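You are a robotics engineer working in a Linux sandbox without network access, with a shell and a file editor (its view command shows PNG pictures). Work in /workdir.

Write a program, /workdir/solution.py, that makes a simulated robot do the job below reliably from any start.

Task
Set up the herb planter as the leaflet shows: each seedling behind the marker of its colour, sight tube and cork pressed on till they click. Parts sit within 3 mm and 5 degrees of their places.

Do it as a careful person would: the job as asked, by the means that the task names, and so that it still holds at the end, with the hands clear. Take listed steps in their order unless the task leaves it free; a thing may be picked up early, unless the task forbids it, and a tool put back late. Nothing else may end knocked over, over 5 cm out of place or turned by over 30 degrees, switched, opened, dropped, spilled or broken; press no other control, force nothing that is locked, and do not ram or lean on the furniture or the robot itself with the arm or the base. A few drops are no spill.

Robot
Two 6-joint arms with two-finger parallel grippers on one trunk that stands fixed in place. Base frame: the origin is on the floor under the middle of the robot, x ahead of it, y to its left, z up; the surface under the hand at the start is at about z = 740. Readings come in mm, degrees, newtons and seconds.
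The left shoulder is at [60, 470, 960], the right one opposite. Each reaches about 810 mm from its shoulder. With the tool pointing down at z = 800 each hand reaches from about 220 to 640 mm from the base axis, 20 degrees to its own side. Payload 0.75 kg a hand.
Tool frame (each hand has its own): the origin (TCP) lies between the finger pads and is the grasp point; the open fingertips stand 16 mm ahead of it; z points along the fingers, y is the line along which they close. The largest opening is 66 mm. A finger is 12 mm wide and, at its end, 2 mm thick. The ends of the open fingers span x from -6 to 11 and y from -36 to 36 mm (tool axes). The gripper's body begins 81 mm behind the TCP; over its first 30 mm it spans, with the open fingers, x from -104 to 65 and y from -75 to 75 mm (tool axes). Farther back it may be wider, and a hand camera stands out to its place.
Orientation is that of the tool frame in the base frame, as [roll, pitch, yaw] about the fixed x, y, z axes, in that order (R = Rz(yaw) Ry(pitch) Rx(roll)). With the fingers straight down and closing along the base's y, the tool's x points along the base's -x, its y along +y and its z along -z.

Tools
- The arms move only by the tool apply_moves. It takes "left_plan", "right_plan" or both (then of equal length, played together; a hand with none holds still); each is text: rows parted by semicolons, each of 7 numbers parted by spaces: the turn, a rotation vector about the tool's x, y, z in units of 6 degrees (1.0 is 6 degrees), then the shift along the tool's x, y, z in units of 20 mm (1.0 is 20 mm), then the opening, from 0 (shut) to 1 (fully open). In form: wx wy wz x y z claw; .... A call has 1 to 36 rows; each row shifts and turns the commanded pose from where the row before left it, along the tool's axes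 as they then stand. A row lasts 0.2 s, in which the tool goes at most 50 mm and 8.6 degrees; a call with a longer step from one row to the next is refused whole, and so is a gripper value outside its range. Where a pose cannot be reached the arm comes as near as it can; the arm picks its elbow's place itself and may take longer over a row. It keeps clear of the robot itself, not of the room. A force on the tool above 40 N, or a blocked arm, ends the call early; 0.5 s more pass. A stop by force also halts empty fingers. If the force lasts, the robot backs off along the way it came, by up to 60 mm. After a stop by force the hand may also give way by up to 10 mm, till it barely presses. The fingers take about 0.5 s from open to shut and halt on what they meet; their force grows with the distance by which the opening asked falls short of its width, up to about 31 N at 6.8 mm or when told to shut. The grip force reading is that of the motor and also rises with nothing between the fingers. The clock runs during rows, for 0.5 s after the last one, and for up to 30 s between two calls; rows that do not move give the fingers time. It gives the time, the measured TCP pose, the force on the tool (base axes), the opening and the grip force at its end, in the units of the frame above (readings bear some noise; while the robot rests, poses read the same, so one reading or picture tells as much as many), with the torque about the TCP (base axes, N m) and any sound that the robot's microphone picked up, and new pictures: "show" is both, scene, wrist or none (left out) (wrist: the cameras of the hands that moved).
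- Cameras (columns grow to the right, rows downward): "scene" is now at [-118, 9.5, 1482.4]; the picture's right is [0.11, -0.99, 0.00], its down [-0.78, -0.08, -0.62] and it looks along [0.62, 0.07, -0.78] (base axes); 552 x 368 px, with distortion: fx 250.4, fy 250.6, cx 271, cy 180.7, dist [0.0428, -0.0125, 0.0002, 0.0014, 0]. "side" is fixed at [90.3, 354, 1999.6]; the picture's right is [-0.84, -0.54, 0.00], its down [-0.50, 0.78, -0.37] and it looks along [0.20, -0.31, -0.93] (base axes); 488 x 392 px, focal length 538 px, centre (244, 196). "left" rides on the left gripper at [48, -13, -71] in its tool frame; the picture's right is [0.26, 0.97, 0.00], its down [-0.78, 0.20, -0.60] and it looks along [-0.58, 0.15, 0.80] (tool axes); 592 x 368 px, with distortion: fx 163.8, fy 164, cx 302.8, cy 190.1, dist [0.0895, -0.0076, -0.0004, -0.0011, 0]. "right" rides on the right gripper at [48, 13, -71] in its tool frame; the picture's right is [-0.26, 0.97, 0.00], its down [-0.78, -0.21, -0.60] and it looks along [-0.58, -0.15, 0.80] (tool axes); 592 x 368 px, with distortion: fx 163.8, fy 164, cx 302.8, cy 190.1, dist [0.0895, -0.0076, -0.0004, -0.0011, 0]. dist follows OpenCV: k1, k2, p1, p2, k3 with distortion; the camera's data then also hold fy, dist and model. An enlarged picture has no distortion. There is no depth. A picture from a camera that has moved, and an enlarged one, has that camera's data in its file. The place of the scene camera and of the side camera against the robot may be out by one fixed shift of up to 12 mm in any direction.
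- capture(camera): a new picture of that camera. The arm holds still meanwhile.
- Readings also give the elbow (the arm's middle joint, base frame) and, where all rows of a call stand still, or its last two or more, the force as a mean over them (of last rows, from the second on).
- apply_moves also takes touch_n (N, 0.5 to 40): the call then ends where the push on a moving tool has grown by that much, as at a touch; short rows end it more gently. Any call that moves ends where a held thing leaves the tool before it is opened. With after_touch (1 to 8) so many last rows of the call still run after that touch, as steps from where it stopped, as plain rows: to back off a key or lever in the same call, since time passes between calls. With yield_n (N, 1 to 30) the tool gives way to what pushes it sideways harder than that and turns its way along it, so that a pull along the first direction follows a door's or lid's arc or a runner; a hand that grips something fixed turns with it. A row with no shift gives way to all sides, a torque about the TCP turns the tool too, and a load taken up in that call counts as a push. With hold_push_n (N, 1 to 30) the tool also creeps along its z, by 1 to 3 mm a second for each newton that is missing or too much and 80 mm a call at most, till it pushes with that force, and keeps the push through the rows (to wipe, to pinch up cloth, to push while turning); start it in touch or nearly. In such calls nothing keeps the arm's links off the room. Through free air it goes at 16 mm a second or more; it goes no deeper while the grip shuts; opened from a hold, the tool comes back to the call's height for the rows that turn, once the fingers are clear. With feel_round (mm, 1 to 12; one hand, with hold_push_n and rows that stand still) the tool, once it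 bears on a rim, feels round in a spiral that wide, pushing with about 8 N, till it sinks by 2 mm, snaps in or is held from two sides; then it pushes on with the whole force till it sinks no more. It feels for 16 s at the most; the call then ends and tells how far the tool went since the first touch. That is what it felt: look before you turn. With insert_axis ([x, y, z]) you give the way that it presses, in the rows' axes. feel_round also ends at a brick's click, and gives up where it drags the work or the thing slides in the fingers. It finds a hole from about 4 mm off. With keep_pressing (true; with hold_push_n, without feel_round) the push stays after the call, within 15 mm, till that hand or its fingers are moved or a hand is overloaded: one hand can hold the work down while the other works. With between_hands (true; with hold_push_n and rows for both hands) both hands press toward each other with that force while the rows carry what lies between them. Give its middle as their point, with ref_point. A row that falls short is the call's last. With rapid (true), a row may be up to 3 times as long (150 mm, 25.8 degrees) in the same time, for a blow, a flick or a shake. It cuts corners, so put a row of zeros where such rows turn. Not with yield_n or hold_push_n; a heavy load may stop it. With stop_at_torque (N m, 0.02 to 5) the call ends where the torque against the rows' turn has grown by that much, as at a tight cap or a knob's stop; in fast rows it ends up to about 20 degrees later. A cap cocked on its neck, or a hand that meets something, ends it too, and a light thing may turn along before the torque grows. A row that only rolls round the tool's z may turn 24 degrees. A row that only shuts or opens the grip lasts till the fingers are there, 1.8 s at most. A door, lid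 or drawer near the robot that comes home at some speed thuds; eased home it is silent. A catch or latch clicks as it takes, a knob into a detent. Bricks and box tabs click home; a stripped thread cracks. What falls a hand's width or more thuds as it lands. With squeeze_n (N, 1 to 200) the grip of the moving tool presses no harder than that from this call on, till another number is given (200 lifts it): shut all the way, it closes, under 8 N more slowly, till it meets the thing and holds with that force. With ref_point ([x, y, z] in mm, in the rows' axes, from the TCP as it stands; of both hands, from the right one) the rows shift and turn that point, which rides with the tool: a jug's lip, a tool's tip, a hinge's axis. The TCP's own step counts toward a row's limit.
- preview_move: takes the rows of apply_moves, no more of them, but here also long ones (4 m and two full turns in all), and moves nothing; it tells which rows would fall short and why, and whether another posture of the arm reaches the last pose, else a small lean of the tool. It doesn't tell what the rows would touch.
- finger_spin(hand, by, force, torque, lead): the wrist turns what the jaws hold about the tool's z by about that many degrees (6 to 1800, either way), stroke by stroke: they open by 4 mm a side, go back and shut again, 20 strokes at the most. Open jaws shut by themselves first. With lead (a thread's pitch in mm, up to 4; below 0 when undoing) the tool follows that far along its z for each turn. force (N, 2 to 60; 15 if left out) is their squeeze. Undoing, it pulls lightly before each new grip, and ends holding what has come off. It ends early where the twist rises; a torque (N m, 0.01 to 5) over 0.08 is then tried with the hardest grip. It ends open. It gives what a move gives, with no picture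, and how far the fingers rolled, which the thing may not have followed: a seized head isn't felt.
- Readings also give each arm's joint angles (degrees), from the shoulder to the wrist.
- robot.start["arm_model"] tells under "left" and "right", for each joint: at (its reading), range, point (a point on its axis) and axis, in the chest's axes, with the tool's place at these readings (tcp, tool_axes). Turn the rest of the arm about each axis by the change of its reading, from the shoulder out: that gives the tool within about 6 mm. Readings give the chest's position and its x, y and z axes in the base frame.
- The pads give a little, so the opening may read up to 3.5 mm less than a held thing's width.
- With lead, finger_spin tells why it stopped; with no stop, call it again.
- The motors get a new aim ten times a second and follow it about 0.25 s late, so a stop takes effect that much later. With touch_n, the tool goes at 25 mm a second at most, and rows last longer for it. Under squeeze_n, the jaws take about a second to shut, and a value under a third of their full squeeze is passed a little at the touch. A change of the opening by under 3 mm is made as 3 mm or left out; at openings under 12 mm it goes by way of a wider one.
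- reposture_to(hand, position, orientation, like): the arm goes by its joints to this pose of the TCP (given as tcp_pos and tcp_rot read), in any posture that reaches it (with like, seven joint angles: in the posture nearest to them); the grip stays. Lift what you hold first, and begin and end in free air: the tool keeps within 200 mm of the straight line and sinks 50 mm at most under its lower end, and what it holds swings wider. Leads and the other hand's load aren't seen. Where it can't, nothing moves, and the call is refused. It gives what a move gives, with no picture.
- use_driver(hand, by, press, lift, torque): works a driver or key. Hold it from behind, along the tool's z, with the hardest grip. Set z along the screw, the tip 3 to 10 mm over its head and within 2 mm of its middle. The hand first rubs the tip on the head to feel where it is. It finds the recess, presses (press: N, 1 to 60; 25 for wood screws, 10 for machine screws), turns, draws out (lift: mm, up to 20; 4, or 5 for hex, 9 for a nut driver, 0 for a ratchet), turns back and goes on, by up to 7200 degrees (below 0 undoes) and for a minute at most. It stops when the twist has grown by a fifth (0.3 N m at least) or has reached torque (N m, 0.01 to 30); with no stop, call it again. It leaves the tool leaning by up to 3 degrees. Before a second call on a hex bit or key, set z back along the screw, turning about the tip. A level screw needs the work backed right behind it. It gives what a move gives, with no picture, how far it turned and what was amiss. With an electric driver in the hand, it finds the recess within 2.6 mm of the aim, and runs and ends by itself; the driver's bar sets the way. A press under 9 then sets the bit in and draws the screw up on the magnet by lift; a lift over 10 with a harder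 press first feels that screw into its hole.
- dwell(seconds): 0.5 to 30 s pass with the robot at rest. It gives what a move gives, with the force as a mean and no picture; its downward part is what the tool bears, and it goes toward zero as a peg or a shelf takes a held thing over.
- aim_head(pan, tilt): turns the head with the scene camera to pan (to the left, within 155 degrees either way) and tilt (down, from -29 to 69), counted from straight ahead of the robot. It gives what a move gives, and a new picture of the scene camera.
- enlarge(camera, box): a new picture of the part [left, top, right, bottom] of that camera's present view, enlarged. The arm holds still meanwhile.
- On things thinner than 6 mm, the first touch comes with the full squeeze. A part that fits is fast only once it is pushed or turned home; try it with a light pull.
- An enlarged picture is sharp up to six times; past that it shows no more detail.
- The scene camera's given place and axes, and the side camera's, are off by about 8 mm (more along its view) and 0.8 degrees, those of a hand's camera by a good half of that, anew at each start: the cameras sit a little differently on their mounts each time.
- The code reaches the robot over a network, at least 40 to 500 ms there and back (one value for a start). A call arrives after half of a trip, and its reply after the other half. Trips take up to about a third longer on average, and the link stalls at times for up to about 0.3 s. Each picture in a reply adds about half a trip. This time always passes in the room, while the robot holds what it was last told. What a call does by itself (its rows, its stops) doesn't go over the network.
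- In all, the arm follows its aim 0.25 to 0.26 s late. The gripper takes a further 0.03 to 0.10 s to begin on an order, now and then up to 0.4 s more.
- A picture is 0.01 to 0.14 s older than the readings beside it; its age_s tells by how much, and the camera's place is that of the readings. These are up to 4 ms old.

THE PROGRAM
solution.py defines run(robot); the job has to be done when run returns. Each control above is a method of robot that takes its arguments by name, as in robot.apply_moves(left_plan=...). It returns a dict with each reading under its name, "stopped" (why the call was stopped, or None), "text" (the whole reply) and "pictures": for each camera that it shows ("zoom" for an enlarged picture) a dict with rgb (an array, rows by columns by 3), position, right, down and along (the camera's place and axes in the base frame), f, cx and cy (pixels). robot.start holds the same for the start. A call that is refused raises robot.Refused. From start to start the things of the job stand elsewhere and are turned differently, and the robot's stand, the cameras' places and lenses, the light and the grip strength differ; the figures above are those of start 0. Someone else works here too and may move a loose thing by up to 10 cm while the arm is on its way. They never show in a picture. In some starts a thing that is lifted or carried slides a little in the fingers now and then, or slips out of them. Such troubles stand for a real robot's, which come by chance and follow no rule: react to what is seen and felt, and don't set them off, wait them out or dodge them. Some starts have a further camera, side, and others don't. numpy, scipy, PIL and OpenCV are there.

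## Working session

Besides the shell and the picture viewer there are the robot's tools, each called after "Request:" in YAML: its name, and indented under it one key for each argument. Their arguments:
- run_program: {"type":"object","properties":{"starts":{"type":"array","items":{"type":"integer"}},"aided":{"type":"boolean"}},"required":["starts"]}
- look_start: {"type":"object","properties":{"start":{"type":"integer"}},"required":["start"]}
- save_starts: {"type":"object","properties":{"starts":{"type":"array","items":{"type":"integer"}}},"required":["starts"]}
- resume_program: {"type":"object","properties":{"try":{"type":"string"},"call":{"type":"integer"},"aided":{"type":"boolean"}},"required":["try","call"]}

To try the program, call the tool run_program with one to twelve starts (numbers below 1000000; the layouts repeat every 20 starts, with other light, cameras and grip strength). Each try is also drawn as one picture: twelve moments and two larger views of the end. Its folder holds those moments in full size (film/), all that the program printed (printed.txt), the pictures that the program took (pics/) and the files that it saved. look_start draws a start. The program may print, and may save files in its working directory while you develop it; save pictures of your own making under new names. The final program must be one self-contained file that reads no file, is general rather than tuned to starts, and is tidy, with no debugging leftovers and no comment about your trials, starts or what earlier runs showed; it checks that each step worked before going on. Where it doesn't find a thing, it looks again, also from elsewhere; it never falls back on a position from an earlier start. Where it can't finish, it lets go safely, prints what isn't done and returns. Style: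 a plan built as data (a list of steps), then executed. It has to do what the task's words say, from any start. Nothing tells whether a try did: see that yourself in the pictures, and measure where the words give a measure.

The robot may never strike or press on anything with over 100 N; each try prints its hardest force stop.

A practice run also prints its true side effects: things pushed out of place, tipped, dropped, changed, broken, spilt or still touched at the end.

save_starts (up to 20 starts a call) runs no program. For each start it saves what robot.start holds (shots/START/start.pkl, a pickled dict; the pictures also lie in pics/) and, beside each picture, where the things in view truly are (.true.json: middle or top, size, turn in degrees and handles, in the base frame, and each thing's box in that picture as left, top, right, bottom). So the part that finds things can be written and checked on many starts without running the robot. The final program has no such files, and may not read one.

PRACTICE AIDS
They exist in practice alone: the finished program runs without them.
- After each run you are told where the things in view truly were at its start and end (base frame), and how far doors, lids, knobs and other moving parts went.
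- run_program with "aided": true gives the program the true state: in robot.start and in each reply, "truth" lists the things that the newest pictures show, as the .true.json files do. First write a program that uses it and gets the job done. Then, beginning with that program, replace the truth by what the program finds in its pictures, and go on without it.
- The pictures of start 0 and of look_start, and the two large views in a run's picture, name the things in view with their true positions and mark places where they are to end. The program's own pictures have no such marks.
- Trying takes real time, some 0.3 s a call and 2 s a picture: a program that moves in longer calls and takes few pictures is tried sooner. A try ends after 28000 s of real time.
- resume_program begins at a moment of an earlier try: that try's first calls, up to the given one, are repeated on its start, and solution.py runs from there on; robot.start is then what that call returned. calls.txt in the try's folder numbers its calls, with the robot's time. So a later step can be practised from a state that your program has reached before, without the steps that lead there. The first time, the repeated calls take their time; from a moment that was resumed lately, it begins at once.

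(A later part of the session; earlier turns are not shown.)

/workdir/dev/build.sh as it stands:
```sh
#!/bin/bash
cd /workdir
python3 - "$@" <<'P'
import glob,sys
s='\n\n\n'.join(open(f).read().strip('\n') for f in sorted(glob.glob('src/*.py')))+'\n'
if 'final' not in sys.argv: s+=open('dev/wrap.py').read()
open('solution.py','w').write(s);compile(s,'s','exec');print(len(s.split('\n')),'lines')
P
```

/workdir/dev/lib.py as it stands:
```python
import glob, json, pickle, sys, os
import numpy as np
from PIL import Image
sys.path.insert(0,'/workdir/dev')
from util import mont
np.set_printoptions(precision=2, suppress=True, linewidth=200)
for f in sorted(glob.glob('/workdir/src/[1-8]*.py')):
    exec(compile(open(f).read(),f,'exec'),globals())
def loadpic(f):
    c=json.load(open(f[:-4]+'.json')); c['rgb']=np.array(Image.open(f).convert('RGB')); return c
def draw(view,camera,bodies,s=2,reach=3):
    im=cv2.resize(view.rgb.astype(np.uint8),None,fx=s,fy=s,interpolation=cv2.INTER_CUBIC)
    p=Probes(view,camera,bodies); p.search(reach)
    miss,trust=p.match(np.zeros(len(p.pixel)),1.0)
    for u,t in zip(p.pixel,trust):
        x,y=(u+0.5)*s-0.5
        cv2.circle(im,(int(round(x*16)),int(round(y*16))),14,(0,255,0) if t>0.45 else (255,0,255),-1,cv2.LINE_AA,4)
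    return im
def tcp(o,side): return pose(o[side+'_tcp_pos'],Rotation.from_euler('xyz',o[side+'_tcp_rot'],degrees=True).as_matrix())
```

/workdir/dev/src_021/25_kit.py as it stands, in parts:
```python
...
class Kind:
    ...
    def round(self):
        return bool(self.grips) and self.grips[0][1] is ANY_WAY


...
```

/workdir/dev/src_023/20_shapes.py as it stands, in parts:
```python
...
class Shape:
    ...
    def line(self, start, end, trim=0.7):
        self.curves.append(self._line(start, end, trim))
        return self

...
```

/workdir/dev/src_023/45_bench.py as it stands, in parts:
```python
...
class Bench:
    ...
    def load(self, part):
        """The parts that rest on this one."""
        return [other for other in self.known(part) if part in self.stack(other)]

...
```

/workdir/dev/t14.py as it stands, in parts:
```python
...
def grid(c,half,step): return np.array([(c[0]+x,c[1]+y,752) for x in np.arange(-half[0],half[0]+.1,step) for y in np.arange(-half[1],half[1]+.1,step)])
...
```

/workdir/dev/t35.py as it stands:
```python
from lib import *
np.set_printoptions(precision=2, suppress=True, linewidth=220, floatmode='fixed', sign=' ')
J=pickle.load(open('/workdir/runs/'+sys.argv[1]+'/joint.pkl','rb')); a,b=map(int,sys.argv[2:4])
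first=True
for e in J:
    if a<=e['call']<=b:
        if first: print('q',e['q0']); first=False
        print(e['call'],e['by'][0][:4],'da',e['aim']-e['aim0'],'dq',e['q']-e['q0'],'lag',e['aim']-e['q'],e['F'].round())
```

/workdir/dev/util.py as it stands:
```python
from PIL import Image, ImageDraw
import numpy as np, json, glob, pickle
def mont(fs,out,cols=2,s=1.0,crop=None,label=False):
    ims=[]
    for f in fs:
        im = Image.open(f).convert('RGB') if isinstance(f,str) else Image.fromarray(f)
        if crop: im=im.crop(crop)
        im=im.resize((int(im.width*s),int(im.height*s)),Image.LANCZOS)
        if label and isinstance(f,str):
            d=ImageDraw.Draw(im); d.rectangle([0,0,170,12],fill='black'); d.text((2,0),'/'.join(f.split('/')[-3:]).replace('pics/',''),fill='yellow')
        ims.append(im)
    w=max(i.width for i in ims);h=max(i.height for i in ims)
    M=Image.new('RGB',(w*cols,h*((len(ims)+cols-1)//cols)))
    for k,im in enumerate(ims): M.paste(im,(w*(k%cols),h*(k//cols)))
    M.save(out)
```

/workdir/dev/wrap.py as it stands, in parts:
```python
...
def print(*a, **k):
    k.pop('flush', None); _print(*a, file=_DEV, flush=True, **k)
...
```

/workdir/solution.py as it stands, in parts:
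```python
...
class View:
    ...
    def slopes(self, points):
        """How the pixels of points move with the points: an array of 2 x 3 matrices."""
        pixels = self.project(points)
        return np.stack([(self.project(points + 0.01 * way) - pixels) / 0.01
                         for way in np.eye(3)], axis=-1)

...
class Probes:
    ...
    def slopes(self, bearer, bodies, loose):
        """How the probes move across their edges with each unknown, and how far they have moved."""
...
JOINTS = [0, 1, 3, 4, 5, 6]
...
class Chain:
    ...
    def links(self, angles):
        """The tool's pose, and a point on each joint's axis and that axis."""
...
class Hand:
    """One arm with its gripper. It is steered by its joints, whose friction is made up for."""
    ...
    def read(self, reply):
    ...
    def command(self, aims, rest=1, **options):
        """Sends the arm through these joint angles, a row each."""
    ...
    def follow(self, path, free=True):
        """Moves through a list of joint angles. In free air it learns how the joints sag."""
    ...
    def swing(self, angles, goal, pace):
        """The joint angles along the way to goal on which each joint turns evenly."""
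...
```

```bash
cd /workdir/dev; python3 t35.py 024_start8 225 315 | sed -E 's/\.00 /    /g; s/\.00\]/]/' | cut -c1-175 | head -64
```

```text
q [ 32.34  24.36 110.19 -14.03  34.60  43.30]
226 foll da [ 0.08 -5.01 -0.95  1.61  4.27 -2.20] dq [ 0.06 -3.59 -0.90  1.34  4.13 -1.83] lag [-0.11 -1.01 -0.08 -0.11 -0.06 -0.01] [-1    -0    -4]
227 foll da [ 13.74  34.58 -66.22   1.33  34.29   6.63] dq [ 13.77  33.58 -66.79   1.48  34.40   6.63] lag [-0.14 -0.01  0.49 -0.26 -0.17 -0.01] [ 0     1     2]
230 foll da [-0.70  0.59 -1.47  0.62  0.21 -0.79] dq [-0.61  0.55 -1.08  0.04  0.22 -0.60] lag [-0.23  0.03  0.10  0.32 -0.18 -0.20] [-6    -6     1]
233 trim da [ 0    -0     0.01  0.56  0.21  0.30] dq [-0.02  0.30 -0.78  0.75  0.89 -0.12] lag [-0.21 -0.27  0.89  0.13 -0.86  0.22] [-4    -5     0]
234 trim da [-0     0.01 -0.02 -0.25 -0.21 -0.01] dq [-0.13  0.04 -0.09  0.01  0.04 -0.04] lag [-0.09 -0.31  0.95 -0.13 -1.11  0.25] [-5    -4    -1]
235 trim da [-0     0.01 -0.01  0.39 -0.05 -0.16] dq [ 0.03 -0.01  0.08  0.24 -0.63  0.07] lag [-0.12 -0.30  0.85  0.02 -0.52  0.01] [ 2     2     2]
236 trim da [-0    -0.02  0.05 -0.26  0.66 -0.16] dq [-0.06  0.03  0.18 -0.07  0.74 -0.20] lag [-0.06 -0.35  0.72 -0.17 -0.60  0.05] [-4    -3    -1]
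237 trim da [-0     0.01 -0.01  0.29 -0.53 -0.04] dq [-0.01 -0.02  0.38  0.04 -1.15 -0.06] lag [-0.05 -0.32  0.33  0.07  0.02  0.07] [ 2     2     1]
238 trim da [-0     0.01 -0.02  0.10  0.64  0.35] dq [-0.01  0.06 -0.10 -0.01  0.64  0.19] lag [-0.05 -0.37  0.41  0.19  0.02  0.23] [ 2     1     1]
239 trim da [-0    -0     0.01  0.13 -0.26 -0.41] dq [-0.01  0.01 -0.21  0.02  0.33 -0.04] lag [-0.05 -0.38  0.63  0.30 -0.57 -0.13] [-1    -1     0]
240 trim da [-0     0.01 -0.02  0.14 -0.41 -0.13] dq [ 0    -0.04 -0.26  0.27 -0.26 -0.02] lag [-0.06 -0.33  0.86  0.17 -0.72 -0.25] [-6    -5    -0]
241 trim da [ 0     0    -0    -0.30  0.38 -0.13] dq [-0.02  0.10 -0.12  0.01  0.02 -0.41] lag [-0.03 -0.43  0.98 -0.13 -0.36  0.04] [ 3     2     0]
242 trim da [ 0    -0     0    -0.08  0.28  0.50] dq [-0     0.03 -0.17 -0.05  0.63 -0.01] lag [-0.03 -0.46  1.15 -0.16 -0.71  0.55] [-2    -3     1]
243 trim da [ 0    -0     0.01 -0.02 -0.37  0.21] dq [-0.01  0.05 -0.10  0.02  0.02  0.26] lag [-0.01 -0.52  1.26 -0.20 -1.10  0.49] [-4    -5     0]
244 ease da [ 0.18  1.62  0.47  0.13  0.15 -0.23] dq [ 0.14  0.22  0.80 -0.36 -0.68  0.02] lag [ 0.03  0.88  0.92  0.29 -0.27  0.24] [-6    -5    10]
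245 ease da [-0    -0.18 -0.04  0     0.02 -0.01] dq [-0.05  0.33 -0.69  0.16  0.50 -0.06] lag [ 0.07  0.37  1.57  0.13 -0.75  0.29] [-4    -4     8]
246 ease da [-0     0.49  0.01 -0    -0     0.01] dq [-0.02 -0.32  0.75 -0.09 -0.80 -0.02] lag [ 0.09  1.19  0.83  0.21  0.04  0.31] [  2      2     15]
249 foll da [ 0.47 -4.41  2.75 -1.58 -2.47  1.28] dq [ 0.22 -0.91  1.75 -0.98 -1.32  0.95] lag [ 0.34 -2.30  1.83 -0.39 -1.10  0.64] [ 6     6    -1]
252 foll da [ 0.23 -1.23  1.24 -0.51 -1.06  0.46] dq [ 0.31 -1.62  1.92 -0.48 -1.31  0.69] lag [ 0.27 -1.92  1.15 -0.42 -0.85  0.41] [ 6     5    -1]
253 trim da [-0     0.01 -0.03 -0.28 -0.28  0] dq [ 0.16 -0.13  0.17 -0.64 -0.11  0.37] lag [ 0.11 -1.78  0.95 -0.06 -1.02  0.04] [ 0    -1    -2.00]
254 trim da [-0    -0     0    -0.07 -0.30 -0.37] dq [ 0.03 -0.08  0.11 -0.18 -0.59 -0] lag [ 0.07 -1.69  0.84  0.05 -0.73 -0.32] [ 5     5     0.00]
255 trim da [ 0     0    -0.01  0.01  0.37 -0.02] dq [-0.02  0     0.08  0.12  0.40 -0.43] lag [ 0.10 -1.69  0.76 -0.06 -0.76  0.09] [ 1     2    -3]
256 trim da [-0     0.01 -0.02 -0.20 -0.42  0.65] dq [-0.01 -0.09  0.29 -0.07 -0.91  0.72] lag [ 0.11 -1.59  0.45 -0.19 -0.27  0.02] [ 8     9    -1]
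257 trim da [-0     0.01 -0.01  0.19  0.57 -0.57] dq [ 0.03  0.02 -0.07  0.06  0.45 -0.48] lag [ 0.07 -1.60  0.51 -0.07 -0.16 -0.07] [ 4     4    -2]
258 ease da [-0.18  2.18 -0.50 -0.13 -0.14  0.23] dq [-0.01  0.71 -0.63 -0.18  0.27 -0.02] lag [-0.10 -0.12  0.64 -0.02 -0.56  0.18] [-5    -5     1]
259 ease da [-0     0.54 -0.02 -0     0    -0.01] dq [ 0     0.60 -0.54 -0.01  0.41  0.21] lag [-0.10 -0.19  1.16 -0.01 -0.97 -0.03] [-2    -2     1]
260 ease da [-0     0.45 -0.01 -0     0.01  0] dq [-0.02  0.04  0.25 -0.01 -0.45 -0.05] lag [-0.08  0.22  0.90  0    -0.51  0.02] [ 1     2     8.00]
263 foll da [-0.18 -2.89 -0.43  0.76  0.46 -0.59] dq [-0.14 -0.71 -0.13  0.66  0.63 -0.42] lag [-0.13 -1.96  0.60  0.11 -0.69 -0.15] [ 0     1    -2]
266 ease da [ 0.18  2.38  0.52 -0.14 -0.14  0.23] dq [-0.02 -0.04  0.99  0    -0.55 -0.03] lag [ 0.08  0.46  0.13 -0.03 -0.28  0.11] [-2    -2     1]
267 ease da [-0    -0.30 -0.01  0     0.01 -0.01] dq [ 0     0.37 -0.53  0.01  0.45  0.06] lag [ 0.08 -0.21  0.65 -0.04 -0.73  0.04] [-4    -5     0]
268 ease da [-0     0.44 -0.02  0.01  0.01 -0.01] dq [ 0.01  0.14 -0.03 -0    -0.26 -0.06] lag [ 0.06  0.09  0.67 -0.03 -0.45  0.09] [-5    -5     3]
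271 foll da [ 0.06 -2.48 -0.54  0.05  0.20 -0.18] dq [ 0    -0.45 -0.23  0.10  0.31 -0.16] lag [ 0.12 -1.93  0.36 -0.08 -0.57  0.08] [ 2     1    -3]
274 trim da [-0     0.02 -0.04 -0.32 -0.35  0.66] dq [ 0.02 -0.10 -0.11 -0.05 -0.18  0.47] lag [ 0.10 -1.81  0.42 -0.35 -0.73  0.26] [ 3     4    -2]
275 trim da [ 0    -0     0.01 -0.23  0.23 -0.02] dq [-0.01 -0.02 -0.05 -0.21 -0.15 -0.06] lag [ 0.12 -1.79  0.48 -0.37 -0.35  0.30] [ 6     6    -1]
276 trim da [-0    -0     0     0.02  0.42  0] dq [ 0.01 -0.09  0.10 -0.14  0.15  0.05] lag [ 0.11 -1.70  0.39 -0.21 -0.08  0.25] [ 3     3    -2.00]
277 trim da [-0.01 -0.01  0.01  0.30  0.03 -0.03] dq [-0.01  0    -0.09  0.01  0.08 -0.03] lag [ 0.11 -1.71  0.49  0.08 -0.13  0.25] [ 4     3    -2]
278 trim da [ 0.01  0    -0     0.15  0.03 -0.01] dq [ 0.01 -0.02 -0.04  0.24  0.26 -0.08] lag [ 0.10 -1.69  0.53 -0    -0.35  0.31] [ 2     2    -2]
279 trim da [-0    -0.01  0.02 -0.28 -0.37  0.06] dq [-0.04 -0.05 -0.16 -0.15 -0.08 -0.03] lag [ 0.13 -1.65  0.70 -0.13 -0.64  0.41] [ 1     0    -2]
280 ease da [-0.06  2.50  0.49  0.13  0.13 -0.22] dq [ 0.04  0.60  0.87  0.01 -0.50  0.03] lag [ 0.04  0.24  0.33 -0.01 -0.01  0.15] [-5    -4     2]
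281 ease da [-0    -0.27  0.01  0    -0    -0.01] dq [ 0.02  0.01 -0.02 -0.07  0.09  0.04] lag [ 0.02 -0.04  0.37  0.06 -0.10  0.11] [-0    -1     3]
282 ease da [-0.01  0.20 -0     0     0    -0.01] dq [-0.02  0    -0.02  0.08  0.08 -0.05] lag [ 0.03  0.16  0.39 -0.03 -0.19  0.15] [-1    -1     2]
285 foll da [ 0.03 -2.53 -0.52  0.31 -0.23 -0.45] dq [ 0    -0.83 -0.19  0.30 -0.14 -0.30] lag [ 0.05 -1.54  0.06 -0.01 -0.27 -0.01] [ 1     1    -1]
288 trim da [ 0.01  0.01 -0.01  0.04  0.25  0.68] dq [-0.01 -0.08 -0.13 -0.03  0.09  0.44] lag [ 0.07 -1.45  0.18  0.05 -0.11  0.24] [ 5     6    -1]
289 trim da [-0    -0.02  0.03  0.11  0.25 -0.34] dq [ 0.01 -0.10  0.14  0.04  0.53  0.01] lag [ 0.06 -1.36  0.07  0.13 -0.40 -0.11] [-1    -0    -2]
290 trim da [-0     0    -0.01  0.03 -0.54 -0.05] dq [-0.05  0.06 -0.20  0.44 -0.17 -0.50] lag [ 0.11 -1.42  0.26 -0.28 -0.77  0.34] [ 1     1    -1]
291 trim da [-0.01 -0.01  0.02 -0.42 -0.07  0.62] dq [ 0.04 -0.10 -0.14 -0.42 -0.36  0.51] lag [ 0.06 -1.34  0.42 -0.28 -0.48  0.45] [-0    -2    -2]
292 trim da [ 0     0.01 -0.02  0.22  0.61 -0.39] dq [-0.03 -0.03  0.03  0.10  0.20 -0.06] lag [ 0.09 -1.30  0.38 -0.15 -0.06  0.11] [ 5     6    -1]
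293 trim da [-0    -0.01  0.02  0.04  0.20 -0.10] dq [ 0.01  0.05 -0.13 -0.06  0.30  0.01] lag [ 0.08 -1.36  0.53 -0.05 -0.17 -0.01] [ 2     1    -1]
294 ease da [ 0.01  2.67  0.49 -0.13 -0.14  0.22] dq [ 0.02  0.99  0.58 -0.16  0.04  0.09] lag [ 0.07  0.32  0.45 -0.02 -0.34  0.13] [-1    -1     4]
295 ease da [ 0    -0.13  0    -0     0    -0] dq [-0.02  0.35 -0.69  0.04  0.47 -0.09] lag [ 0.09 -0.16  1.14 -0.06 -0.81  0.22] [-5    -6     2.00]
296 ease da [ 0     0.53  0     0    -0    -0.01] dq [ 0.02 -0.26  0.62 -0.19 -0.77  0.06] lag [ 0.07  0.63  0.52  0.13 -0.04  0.16] [ 1     0     9]
299 foll da [ 0.21 -3.21  0.69 -0.24 -0.89 -0.16] dq [ 0.10 -0.64  0.59 -0.20 -0.65  0.06] lag [ 0.18 -1.94  0.63  0.09 -0.29 -0.06] [ 6     8    -1]
302 trim da [-0     0.01 -0.01  0.01 -0.33 -0.24] dq [-0.03 -0.11  0.02  0.12 -0.03 -0.28] lag [ 0.21 -1.83  0.60 -0.02 -0.59 -0.01] [ 2     3    -1]
303 trim da [ 0     0.02 -0.04 -0.20 -0.31  0.34] dq [ 0.07 -0.02 -0.05 -0.11 -0.73  0.28] lag [ 0.14 -1.79  0.61 -0.11 -0.18  0.05] [ 7     7    -2]
304 trim da [-0    -0.01  0.02 -0.11  0.60 -0.38] dq [-0.05 -0.09 -0     0.01  0.85 -0.45] lag [ 0.18 -1.71  0.63 -0.23 -0.43  0.12] [ 1     1    -1]
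305 trim da [-0    -0     0.01  0.01 -0.58  0.54] dq [ 0.02 -0.11  0.55 -0.06 -1.16  0.31] lag [ 0.16 -1.60  0.09 -0.16  0.15  0.35] [ 5     5    -1]
306 trim da [ 0     0     0    -0.02  0.45  0.10] dq [ 0.02  0.06 -0.35  0.02  0.89  0.15] lag [ 0.14 -1.66  0.44 -0.20 -0.30  0.30] [ 1     1    -2]
307 trim da [ 0     0     0    -0.07 -0.46 -0.36] dq [-0.01 -0.08  0.03 -0.18 -0.68 -0.06] lag [ 0.16 -1.58  0.41 -0.09 -0.08 -0] [ 4     4     0.00]
308 trim da [-0    -0     0.01  0.31  0.50 -0.05] dq [-0.01 -0.07  0.30  0.02  0.34  0.03] lag [ 0.17 -1.52  0.12  0.19  0.08 -0.09] [ 7     7    -1]
309 trim da [ 0    -0.01  0.02  0.12 -0.42 -0.03] dq [ 0.02 -0.08  0.12 -0.09 -0.10  0.06] lag [ 0.14 -1.45  0.02  0.40 -0.24 -0.18] [ 3     2    -1]
310 trim da [ 0.01  0    -0.01  0.13 -0.25 -0.02] dq [-0.03 -0.03  0.03  0.34 -0.66 -0.15] lag [ 0.18 -1.41 -0.01  0.20  0.18 -0.05] [ 6     6    -1]
311 trim da [ 0     0.02 -0.04 -0.29  0.56  0.35] dq [ 0.03  0.08 -0.22  0.01  0.74  0.19] lag [ 0.15 -1.47  0.16 -0.10 -0.01  0.11] [ 1     1    -1]
312 trim da [ 0    -0     0    -0.18 -0.34 -0.39] dq [ 0.01  0.05 -0.63 -0.13  0.45 -0.36] lag [ 0.15 -1.52  0.80 -0.16 -0.80  0.07] [-2    -2    -2]
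```

```bash
cd /workdir; cat > dev/exp1.py <<'E'

import pickle
def run(robot):
    LOG=[]
    class R:
        start=robot.start
        def apply_moves(s,**k):
            s.last=robot.apply_moves(**k); return s.last
    r=R(); h=Hand(r,'right')
    def log(tag):
        LOG.append(dict(tag=tag,aim=h.aim,q=h.angles,raw=np.array(r.last['right_joint angles'])[JOINTS],F=h.force,T=np.array(r.last['right_torque']),J=h.chain.slopes(h.angles)[1],t=r.last['t'],pose=h.read_pose))
    goal=h.chain.links(np.array([46,45,45,-12,69,49.]))[0]
    h.follow(h.swing(h.angles,goal,40)); log('start')
    E=np.eye(6)
    for rest in (1,4,10):
        for k in range(4):
            d=E[1]*2.5*(-1)**k
            h.command([h.aim+s*d for s in (.4,.7,1)],rest); log('sh%d'%rest)
            h.command([],1); log('zero')
    for j in (4,5,3,2,0):
        for sign in (1,-1):
            for k in range(12):
                h.command([h.aim+E[j]*0.12*sign],1); log('j%d'%j)
    for j in (4,5):
        for sign in (1,-1):
            for k in range(10):
                h.command([h.aim+E[j]*0.12*sign],5); log('s%d'%j)
    pickle.dump(LOG,open('exp.pkl','wb'))
E
dev/build.sh final; cat dev/exp1.py >> solution.py
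```

```text
1769 lines
```

Request:
run_program:
  starts: [8]
  aided: true

```text
start 8: the program ran to its end; ended at 236 s after 185 calls; force stops 0; side effects: none; picture: runs/025_start8/film.png
truly, at the start (base frame, mm): level float middle [440.0, 145.0, 785.0], turned -90.0 degrees; bamboo deck middle [444.0, -55.0, 763.0], turned -90.0 degrees; slotted plant pot middle [355.0, 140.0, 771.0], turned -90.0 degrees; basil seedling middle [355.0, -173.0, 790.0], turned -90.0 degrees; basil marker middle [580.0, -260.0, 779.0], turned -90.0 degrees; slotted plant pot middle [355.0, 57.0, 771.0], turned -90.0 degrees; chives seedling middle [355.0, -243.0, 797.0], turned -90.0 degrees; chives marker middle [440.0, -260.0, 779.0], turned -90.0 degrees; slotted plant pot middle [355.0, -26.0, 771.0], turned -90.0 degrees; parsley seedling middle [355.0, -103.0, 787.0], turned -90.0 degrees; parsley marker middle [510.0, -260.0, 779.0], turned -90.0 degrees; clear sight tube middle [585.0, 145.0, 774.0], turned -90.0 degrees; cork stopper middle [515.0, 147.0, 765.0], turned -90.0 degrees; knurled gland nut middle [383.0, -375.0, 747.0], turned -90.0 degrees; potting board middle [480.0, -55.0, 754.0], turned -90.0 degrees; knurled gland nut middle [452.0, -375.0, 747.0], turned -90.0 degrees
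truly, at the end (base frame, mm): level float middle [440.0, 145.0, 785.0], turned -90.0 degrees; bamboo deck middle [444.0, -55.0, 763.0], turned -90.0 degrees; slotted plant pot middle [355.0, 140.0, 771.0], turned -90.0 degrees; basil seedling middle [355.0, -173.0, 790.0], turned -90.0 degrees; basil marker middle [580.0, -260.0, 779.0], turned -90.0 degrees; slotted plant pot middle [355.0, 57.0, 771.0], turned -90.0 degrees; chives seedling middle [355.0, -243.0, 797.0], turned -90.0 degrees; chives marker middle [440.0, -260.0, 779.0], turned -90.0 degrees; slotted plant pot middle [355.0, -26.0, 771.0], turned -90.0 degrees; parsley seedling middle [355.0, -103.0, 787.0], turned -90.0 degrees; parsley marker middle [510.0, -260.0, 779.0], turned -90.0 degrees; clear sight tube middle [585.0, 145.0, 774.0], turned -90.0 degrees; cork stopper middle [515.0, 147.0, 765.0], turned -90.0 degrees; blue planter trough middle [553.0, -55.0, 777.0], turned -90.0 degrees; potting board middle [480.0, -55.0, 754.0], turned -90.0 degrees; planter leaflet middle [774.0, -37.0, 873.0], turned -92.0 degrees
```

```bash
cd /workdir/dev; cat > t36.py <<'E'
from lib import *
np.set_printoptions(precision=2, suppress=True, linewidth=220, floatmode='fixed', sign=' ')
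L=pickle.load(open('/workdir/runs/'+sys.argv[1]+'/exp.pkl','rb')); a,b=map(int,sys.argv[2:4])
def tau(e): return -(e['J'][:3].T@e['F']*180/np.pi/1000+e['J'][3:].T@e['T'])
e0=L[0]
for p,e in list(zip(L,L[1:]))[a:b]:
    t=tau(e)
    print(e['tag'].ljust(4),'%.1f'%(e['t']-p['t']),'a',(e['aim']-e0['aim']).round(1)[int(e['tag'][1])] if e['tag'][1].isdigit() else '','q',e['q']-e0['q'],'raw',(e['raw']-e0['raw']).round(1)[1:5],'tau',t)
E
python3 t36.py 025_start8 0 60 | sed -E 's/\.00 /    /g; s/\.00\]/]/; s/([0-9])0 /\1  /g' | cut -c1-175
```

```text
sh1  1.4 a  q [ 0.23  2.77 -0.55 -0.38 -0.09  0.46] raw [ 2.7  -0.5  -0.2  -0.20] tau [ 0.29 -0.59 -1.71 -0.09 -1.48 -0.01]
zero 0.9 a  q [ 0.22  2.79 -0.59 -0.37 -0.07  0.45] raw [ 2.8  -0.5  -0.2  -0.20] tau [ 0.97 -0.82 -1.7   0.13 -1.37  0]
sh1  1.4 a  q [ 0.22  1.71 -0.43 -0.33 -0.1   0.46] raw [ 1.6  -0.2  -0.2  -0.30] tau [-0.72  0.32  1.92 -0.1   1.86 -0]
zero 0.8 a  q [ 0.22  1.71 -0.45 -0.32 -0.09  0.46] raw [ 1.6  -0.2  -0.2  -0.30] tau [-0.25  0.27  1.68  0.01  1.62  0.01]
sh1  1.4 a  q [ 0.27  3.18 -1.41 -0.26  0.57  0.39] raw [ 3.2  -1.5  -0.2   0.60] tau [ 0.07 -0.27 -1.2   0.01 -1.13 -0.02]
zero 0.8 a  q [ 0.27  3.18 -1.41 -0.26  0.57  0.39] raw [ 3.2  -1.5  -0.2   0.60] tau [-0.17 -0.51 -1.3  -0.11 -1.11 -0.02]
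sh1  1.5 a  q [ 0.24  2.13 -1.12 -0.18  0.52  0.13] raw [ 2    -0.9  -0.1   0.30] tau [-0    -0.9   0.22 -0.1   0.74 -0.06]
zero 0.8 a  q [ 0.24  2.09 -1.11 -0.14  0.5   0.20] raw [ 2    -0.9  -0.1   0.30] tau [-0.07 -0.79  0.06 -0.06  0.51  0.02]
sh4  2.0 a  q [ 0.27  2.33  0.06 -0.22 -0.28  0.40] raw [ 2.3   0.2  -0.2  -0.40] tau [ 0.18 -0.05 -1.31 -0.06 -1.32 -0.01]
zero 0.8 a  q [ 0.27  2.38 -0.03 -0.22 -0.24  0.39] raw [ 2.3   0.1  -0.2  -0.40] tau [ 0.62 -0.32 -1.36  0.07 -1.24 -0.01]
sh4  2.0 a  q [ 0.24  2    -0.63 -0.17  0.11  0.29] raw [ 1.9  -0.4  -0.1  -0.10] tau [-0.14 -0.37  1.11  0.03  1.34 -0.01]
zero 0.9 a  q [ 0.26  1.93 -0.52 -0.26  0.02  0.34] raw [ 1.9  -0.4  -0.1  -0.10] tau [ 0.01  0.17  1.57  0.09  1.55 -0.01]
sh4  2.0 a  q [ 0.28  2.13  0.45 -0.28 -0.41  0.37] raw [ 2     0.7  -0.2  -0.70] tau [ 0.26 -0.47 -1.55 -0.06 -1.35 -0.04]
zero 0.8 a  q [ 0.28  2.13  0.47 -0.28 -0.42  0.37] raw [ 2     0.7  -0.2  -0.60] tau [ 0.43 -0.93 -1.48 -0    -1.04 -0.03]
sh4  2.0 a  q [ 0.23  1.72 -0.62 -0.09  0.02  0.17] raw [ 1.6  -0.4  -0.1  -0.10] tau [-0.06  0.48  2.17  0.09  2.04 -0.02]
zero 0.9 a  q [ 0.26  1.63 -0.44 -0.19 -0.12  0.24] raw [ 1.6  -0.4  -0.1  -0.10] tau [ 0.06  0.32  1.69  0.1   1.58 -0.02]
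sh1  3.3 a  q [ 0.28  2.11  0.24 -0.2  -0.4   0.29] raw [ 2.1   0.3  -0.1  -0.50] tau [ 0.07  0.05 -0.45 -0.03 -0.48 -0.01]
zero 0.8 a  q [ 0.28  2.12  0.27 -0.2  -0.43  0.29] raw [ 2.1   0.3  -0.1  -0.50] tau [-0.54  0.41  0.04 -0.2  -0.14 -0.02]
sh1  3.2 a  q [ 0.3   1.79 -0.56 -0.28 -0.08  0.33] raw [ 1.7  -0.4  -0.1  -0.30] tau [-0.52 -0.06  1.41 -0.1   1.5  -0.01]
zero 0.9 a  q [ 0.29  1.68 -0.39 -0.21 -0.22  0.30] raw [ 1.7  -0.4  -0.1  -0.30] tau [-0.04  0.24  1.66  0.04  1.61 -0.03]
sh1  3.3 a  q [ 0.3   2.14  0.07 -0.24 -0.37  0.37] raw [ 2.1   0.2  -0.2  -0.50] tau [ 0.52  1.11  0.8   0.27  0.26  0]
zero 0.9 a  q [ 0.3   2.09  0.21 -0.24 -0.46  0.39] raw [ 2.1   0.2  -0.2  -0.50] tau [ 0.63  1.25  0.66  0.25  0.05 -0.01]
sh1  3.2 a  q [ 0.28  1.48  0.07 -0.22 -0.33  0.36] raw [ 1.4   0.2  -0.1  -0.50] tau [-0.54 -0.25  0.53 -0.14  0.71  0.03]
zero 0.8 a  q [ 0.27  1.5  -0.03 -0.21 -0.26  0.33] raw [ 1.4   0.2  -0.1  -0.50] tau [-0.54 -0.62  0.38 -0.18  0.74  0.02]
j4   1.0 a -0.0 q [ 0.28  1.43  0.08 -0.3  -0.35  0.37] raw [ 1.4   0.2  -0.1  -0.50] tau [-0.22  0.31  1.84  0.02  1.76  0]
j4   1.0 a 0.1 q [ 0.3   1.27  0.65 -0.29 -0.63  0.38] raw [ 1.2   0.8  -0.2  -0.80] tau [-0.24  0.11  1.18  0.01  1.23  0.01]
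j4   1.1 a 0.2 q [ 0.3   1.26  0.6  -0.29 -0.58  0.37] raw [ 1.2   0.8  -0.2  -0.80] tau [-0.31 -0.13  1    -0.07  1.17 -0.01]
j4   1.0 a 0.4 q [ 0.26  1.25  0.18 -0.07  0.11  0.21] raw [ 1.2   0.4   0.1  -0.10] tau [-0.62 -0.67 -0.23 -0.2   0.15  0.01]
j4   1.0 a 0.5 q [ 0.26  1.25  0.13 -0.06  0.16  0.19] raw [ 1.1   0.4   0.1  -0.10] tau [-0.39 -0.05  0.73 -0.08  0.81  0.01]
j4   1.0 a 0.6 q [ 0.28  1.14  0.34 -0.09 -0.08  0.22] raw [ 1.1   0.4   0.1  -0.20] tau [-0.5   0.3   1.7  -0     1.59 -0.01]
j4   1.1 a 0.7 q [ 0.25  1.08  0.94 -0.09 -0.16  0.15] raw [ 1.1   1     0    -0.30] tau [ 0.44 -1.39 -0.28  0.02  0.44 -0.02]
j4   1.0 a 0.8 q [ 0.24  1.1   0.83 -0.08 -0.08  0.12] raw [ 1     1     0    -0.20] tau [-0.09 -0.52  0.16 -0.08  0.48 -0.01]
j4   1.0 a 0.9 q [ 0.24  1.07  0.85 -0.01 -0.13  0.10] raw [ 1     0.9   0    -0.20] tau [ 0.28 -0.75 -0    -0     0.39 -0.02]
j4   1.0 a 1.1 q [ 0.25  1.03  0.12 -0.08  0.84  0.36] raw [ 1     0.2   0     0.70] tau [-0.08 -0.55 -0.67 -0.13 -0.39 -0.02]
j4   1.0 a 1.2 q [ 0.27  0.98  0.17 -0.16  0.79  0.39] raw [ 1     0.2  -0.1   0.70] tau [-0.61  0.39  0.86 -0.13  0.7  -0.01]
j4   1.1 a 1.3 q [ 0.27  1.11 -0.34 -0.17  1.65  0.36] raw [ 1     0    -0.1   1.40] tau [ 0.01 -0.98 -0.94 -0.08 -0.45 -0.01]
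j4   1.0 a 1.2 q [ 0.24  1.03 -0.56 -0.11  1.75  0.33] raw [ 1    -0.5  -0.1   1.60] tau [ 0.4  -0.77 -0.96  0.03 -0.57  0.01]
j4   1.0 a 1.1 q [ 0.27  1.03 -0.54 -0.09  1.23  0.32] raw [ 1    -0.4  -0.1   1.10] tau [-0.34  0.33  1.33 -0.04  1.21 -0.01]
j4   1.0 a 0.9 q [ 0.29  1.11 -0.72 -0.12  1.39  0.24] raw [ 0.9  -0.4  -0.1   1.10] tau [-0.1  -0.24  0.24 -0.08  0.36 -0.02]
j4   1.0 a 0.8 q [ 0.31  1.04 -0.58 -0.21  1.26  0.29] raw [ 0.9  -0.4  -0.1   1.10] tau [-0.04 -0.27  0.22 -0.02  0.34 -0.01]
j4   1.0 a 0.7 q [ 0.31  1.04 -0.62 -0.18  1.28  0.18] raw [ 0.9  -0.4  -0.1   1.10] tau [ 1.09 -0.65 -0.87  0.21 -0.59 -0.02]
j4   1.0 a 0.6 q [ 0.27  0.94 -0.19 -0.19  0.47  0.28] raw [ 0.9  -0.1  -0.1   0.30] tau [-0.1   0.61  1.42  0.02  1.17 -0.03]
j4   1.1 a 0.5 q [ 0.27  0.94 -0.22 -0.19  0.5   0.27] raw [ 0.9  -0.1  -0.1   0.30] tau [-0.26 -0.39 -0.42 -0.17 -0.19  0.03]
j4   1.0 a 0.4 q [ 0.27  0.97 -0.57 -0.17  0.67  0.19] raw [ 0.9  -0.4  -0.1   0.50] tau [ 0.04 -0.46 -0.74 -0.08 -0.49  0]
j4   1.0 a 0.2 q [ 0.29  1.01 -0.69 -0.21  0.77  0.30] raw [ 0.9  -0.4  -0.1   0.50] tau [ 0.26 -0.63 -0.73 -0.03 -0.43 -0.01]
j4   1.0 a 0.1 q [ 0.3   0.88 -0.38 -0.18  0.24  0.31] raw [ 0.9  -0.3  -0.1   0.10] tau [-0.19  0.05  0.8   0.03  0.79 -0.03]
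j4   1.0 a -0.0 q [ 0.3   0.81 -0.48 -0.14  0.22  0.34] raw [ 0.9  -0.6   0     0.20] tau [ 0.03 -0.89 -1.05 -0.09 -0.63 -0.01]
j4   1.1 a -0.1 q [ 0.31  0.83 -0.54 -0.14  0.26  0.34] raw [ 0.9  -0.6   0     0.20] tau [ 0.2  -0.45 -0.38  0.03 -0.18  0]
j5   1.0 a 0.2 q [ 0.3   0.85 -0.61 -0.13  0.3   0.32] raw [ 0.9  -0.6   0     0.20] tau [ 0.15 -0.46 -0.24  0    -0.04 -0.02]
j5   1.0 a 0.3 q [ 0.3   0.85 -0.62 -0.13  0.31  0.31] raw [ 0.9  -0.6   0     0.20] tau [ 0.81  0.13 -0.03  0.23 -0.12 -0.04]
j5   1.0 a 0.4 q [ 0.3   0.85 -0.66 -0.13  0.35  0.31] raw [ 0.9  -0.7   0     0.20] tau [ 0.34 -0.03 -0.52  0.08 -0.5  -0.01]
j5   1.0 a 0.5 q [ 0.29  0.92 -0.58 -0.12 -0.06  0.77] raw [ 0.9  -0.4   0    -0.20] tau [ 0.47 -0.56 -0.56  0.1  -0.3   0.01]
j5   1.1 a 0.6 q [ 0.29  0.92 -0.6  -0.12 -0.04  0.77] raw [ 0.9  -0.4   0    -0.20] tau [ 0.22  0.16  0.43  0.1   0.4  -0.01]
j5   1.0 a 0.8 q [ 0.29  0.9  -0.56 -0.12 -0.06  0.76] raw [ 0.8  -0.4   0    -0.20] tau [ 0.14 -0.17  0.24  0.03  0.35 -0.02]
j5   1.0 a 0.9 q [ 0.28  0.89 -0.72 -0.16  0.25  1.12] raw [ 0.8  -0.6  -0.1   0] tau [ 0.4  -0.99 -1.02  0.05 -0.55  0.02]
j5   1.0 a 1.0 q [ 0.25  0.8  -0.59 -0.09  0.12  1.08] raw [ 0.8  -0.6  -0.1   0] tau [-0.11  0.63  0.92  0.02  0.62 -0.01]
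j5   1.0 a 1.1 q [ 0.25  0.8  -0.59 -0.09  0.12  1.08] raw [ 0.8  -0.6  -0.1   0] tau [-0.38  0.07  0.59 -0.08  0.57 -0.01]
j5   1.1 a 1.2 q [ 0.25  0.8  -0.59 -0.09  0.12  1.08] raw [ 0.8  -0.6  -0.1   0] tau [ 0.02  0.12  0.58 -0     0.54 -0.02]
j5   1.0 a 1.4 q [ 0.27  0.8  -0.57 -0.22  0     1.59] raw [ 0.8  -0.5  -0.2  -0.10] tau [-0.13  0.96  1.45  0.05  1.01  0]
j5   1.0 a 1.5 q [ 0.26  0.77 -0.51 -0.22 -0.04  1.59] raw [ 0.8  -0.5  -0.2  -0.10] tau [-0.76  0.4   1    -0.13  0.84 -0]
```

```bash
cd /workdir/dev; cat > t37.py <<'E'
from lib import *
import matplotlib; matplotlib.use('Agg'); import matplotlib.pyplot as P
L=pickle.load(open('/workdir/runs/'+sys.argv[1]+'/exp.pkl','rb'))
A=np.array([e['aim'] for e in L]);Q=np.array([e['q'] for e in L]);R=np.array([e['raw'] for e in L]);F=np.array([np.r_[e['F'],e['T']] for e in L])
f,ax=P.subplots(7,1,figsize=(18,13),sharex=True)
for j in range(6):
    ax[j].plot(A[:,j]-A[0,j],'k.-',lw=.5);ax[j].plot(Q[:,j]-A[0,j],'r.-',lw=.5);ax[j].plot(R[:,j]-A[0,j],'b.-',lw=.5);ax[j].grid()
ax[6].plot(F[:,:3],'.-',lw=.5);ax[6].grid()
P.tight_layout();P.savefig('o.png',dpi=90)
E
python3 t37.py 025_start8
```

```text
Traceback (most recent call last):
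  File "/workdir/dev/t37.py", line 2, in <module>
    import matplotlib; matplotlib.use('Agg'); import matplotlib.pyplot as P
    ^^^^^^^^^^^^^^^^^
ModuleNotFoundError: No module named 'matplotlib'
```

View /workdir/dev/o.png

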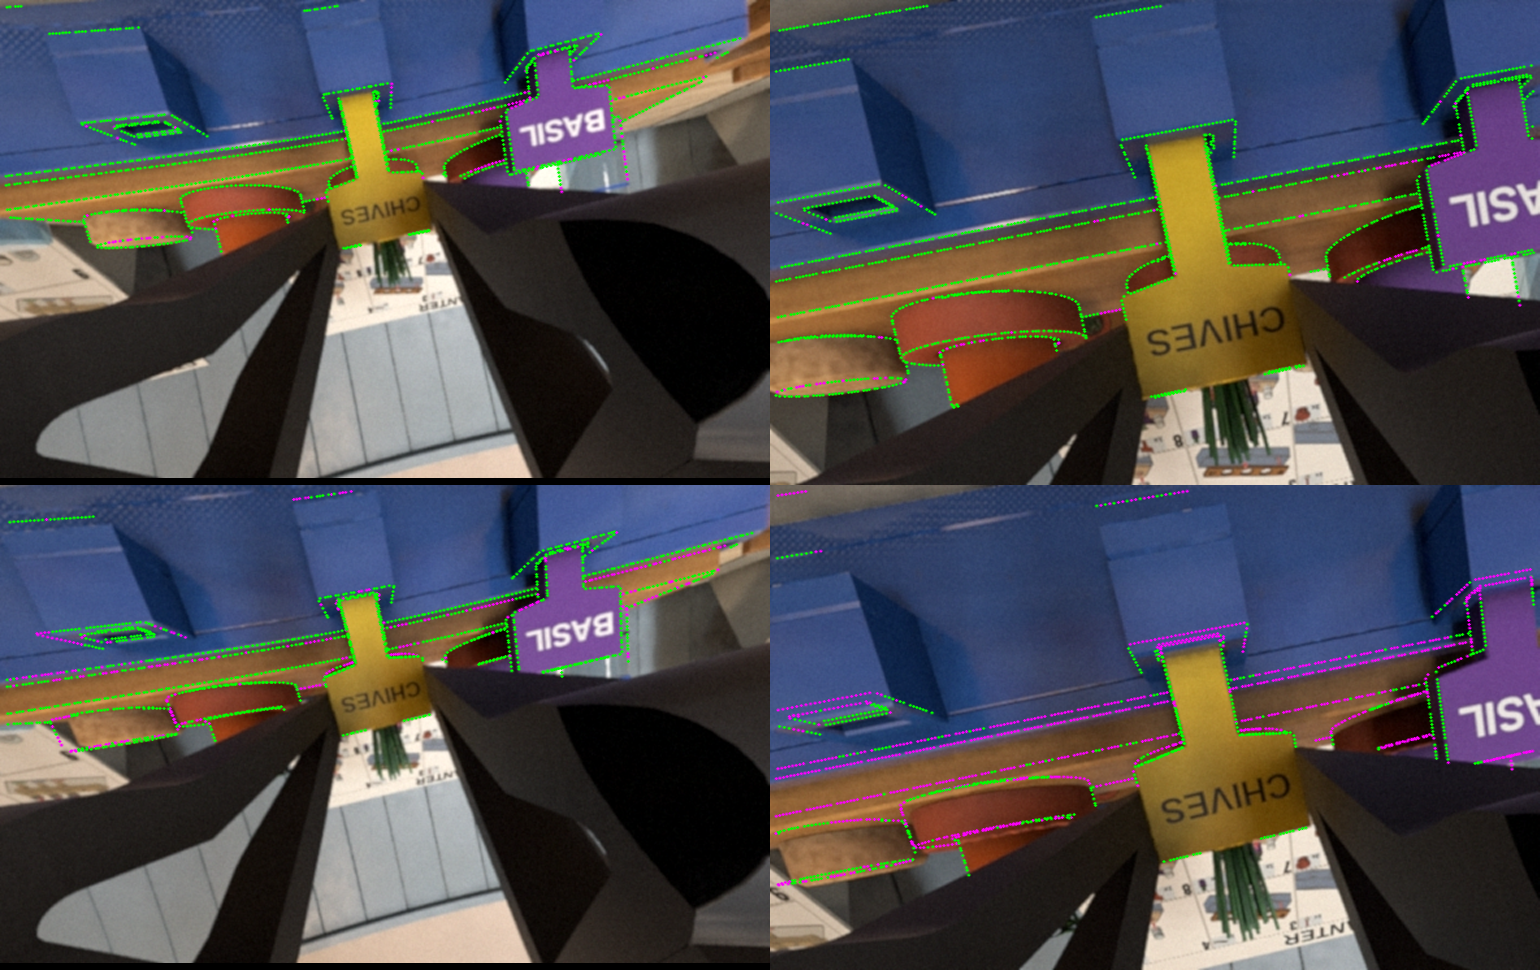

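```bash
cd /workdir/dev; cat > plot.py <<'E'
import numpy as np, cv2
def plot(panels,W=1500,H=150,out='/workdir/dev/o.png'):
    ims=[]
    for cs in panels:
        im=np.full((H,W,3),255,np.uint8); lo=min(np.min(c) for c in cs); hi=max(np.max(c) for c in cs)+1e-6
        Y=lambda v:(H-6-(np.asarray(v)-lo)/(hi-lo)*(H-12))
        st=0.5 if hi-lo<6 else 5
        for g in np.arange(np.ceil(lo/st)*st,hi,st): cv2.line(im,(30,int(Y(g))),(W,int(Y(g))),(225,225,225),1); cv2.putText(im,'%.1f'%g,(0,int(Y(g))+4),0,.35,(0,0,0))
        for c,col in zip(cs,((0,0,0),(0,0,255),(255,0,0),(0,160,0))):
            p=np.c_[35+np.arange(len(c))*(W-40)/len(c),Y(c)].astype(np.int32); cv2.polylines(im,[p],False,col,1,cv2.LINE_AA)
            for q in p: cv2.circle(im,tuple(q.tolist()),2,col,-1)
        im[-1]=0; ims.append(im)
    cv2.imwrite(out,np.vstack(ims))
E
cat > t37.py <<'E'
from lib import *
from plot import plot
L=pickle.load(open('/workdir/runs/'+sys.argv[1]+'/exp.pkl','rb'))
A=np.array([e['aim'] for e in L]);Q=np.array([e['q'] for e in L]);R=np.array([e['raw'] for e in L]);F=np.array([np.r_[e['F'],e['T']] for e in L])
plot([[A[:,j]-A[0,j],Q[:,j]-A[0,j],R[:,j]-A[0,j]] for j in range(6)]+[list(F[:,:3].T)])
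E
python3 t37.py 025_start8
```

```text
(no output)
```

View /workdir/dev/o.png

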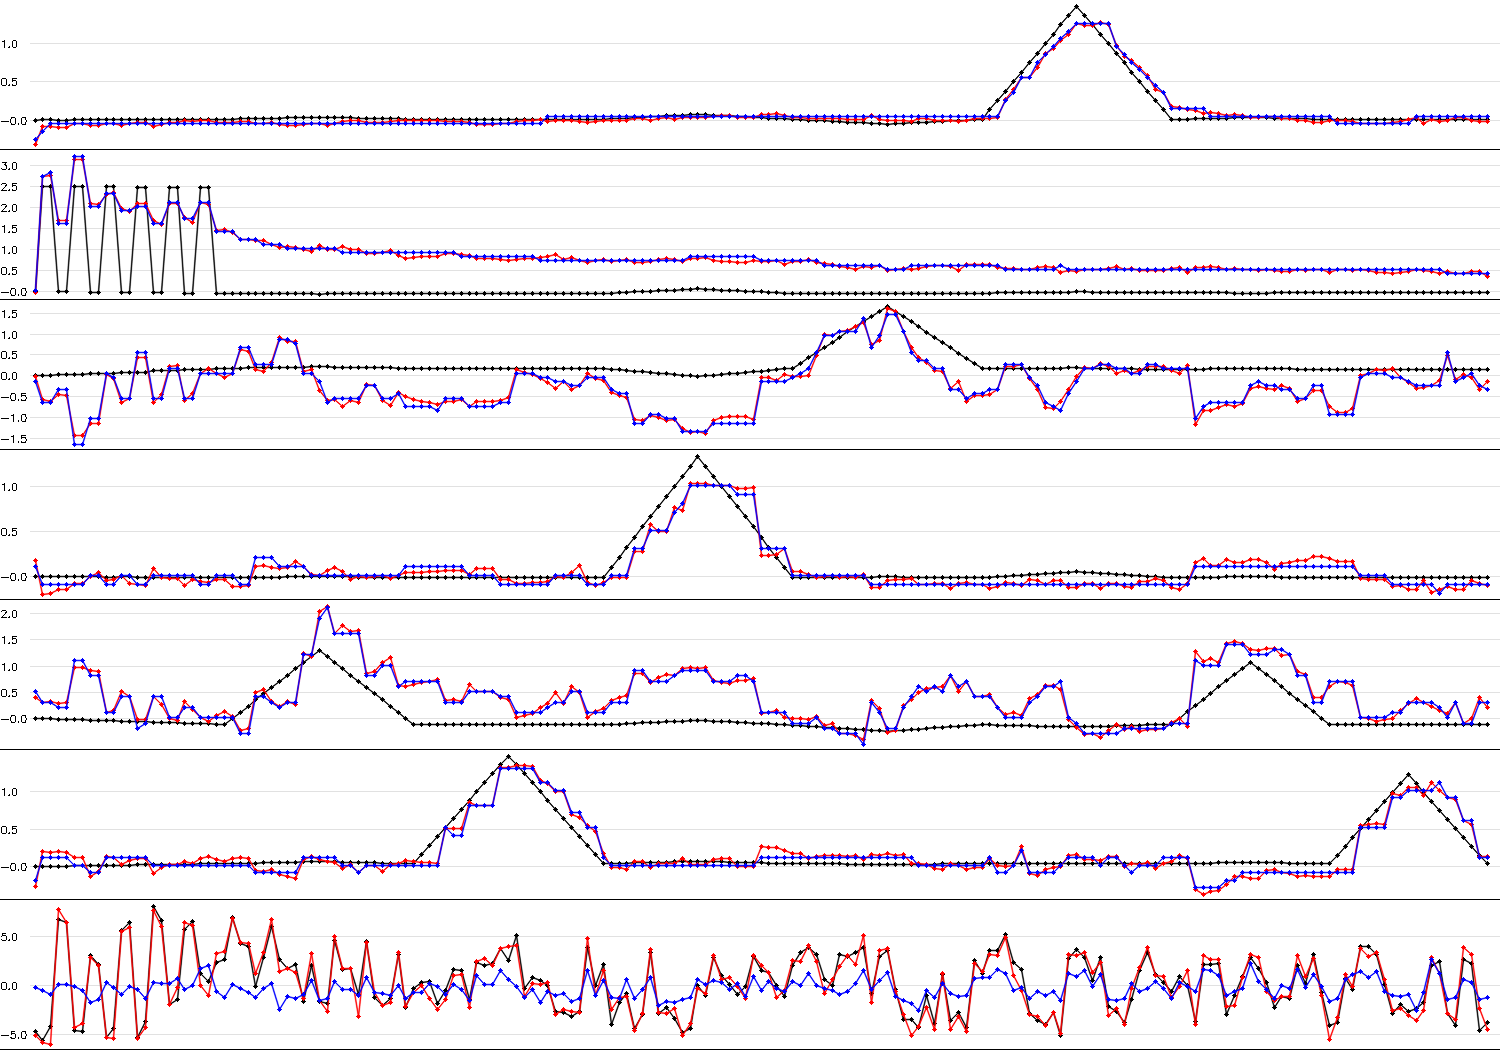

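```bash
cd /workdir; head -5 runs/025_start8/calls.txt | cut -c1-300; ls runs/025_start8; cat > dev/exp2.py <<'E'

import pickle
def run(robot):
    LOG=[]
    class R:
        start=robot.start
        def apply_moves(s,**k):
            s.last=robot.apply_moves(**k); return s.last
    r=R(); h=Hand(r,'right')
    def log(tag):
        LOG.append(dict(tag=tag,aim=h.aim,q=h.angles,raw=np.array(r.last['right_joint angles'])[JOINTS],F=h.force,T=np.array(r.last['right_torque']),J=h.chain.slopes(h.angles)[1],t=r.last['t'],pose=h.read_pose))
    goal=h.chain.links(np.array([46,45,45,-12,69,49.]))[0]
    h.follow(h.swing(h.angles,goal,40)); log('start')
    print(r.last['text']); print(list(r.last))
    print(robot.preview_move(right_plan='0 0 0.02 0 0 0.013 1; 0 0 0.02 0 0 0.013 1')['text'])
    print(robot.preview_move(right_plan='0 0 0 0 0 20 1')['text'])
    def go(tag,rows):
        r.apply_moves(right_plan='; '.join(' '.join('%.5f'%v for v in (*np.divide(w[:3],6),*np.divide(w[3:],20),1)) for w in rows),show='none'); h.read(r.last); log(tag)
    Z=[0]*6
    for k in range(12): go('zero',[Z,Z,Z])
    for k in range(24): go('rz.01',[[0,0,.01,0,0,0],Z,Z])
    for k in range(24): go('rz.1',[[0,0,.1,0,0,0],Z,Z])
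    for k in range(24): go('back',[[0,0,2,0,0,0],[0,0,-2,0,0,0],Z,Z])
    for k in range(40): go('z.1',[[0,0,0,0,0,.1],Z,Z])
    for k in range(30): go('y.1',[[0,0,0,0,.1,0],Z,Z])
    pickle.dump(LOG,open('exp.pkl','wb'))
E
dev/build.sh final; cat dev/exp2.py >> solution.py
```

```text
1 2.5 s apply_moves
2 3.9 s apply_moves
3 4.8 s apply_moves
4 6.2 s apply_moves
5 7.0 s apply_moves
calls.txt
exp.pkl
film
film.png
pics
printed.txt
solution.py
1769 lines
```

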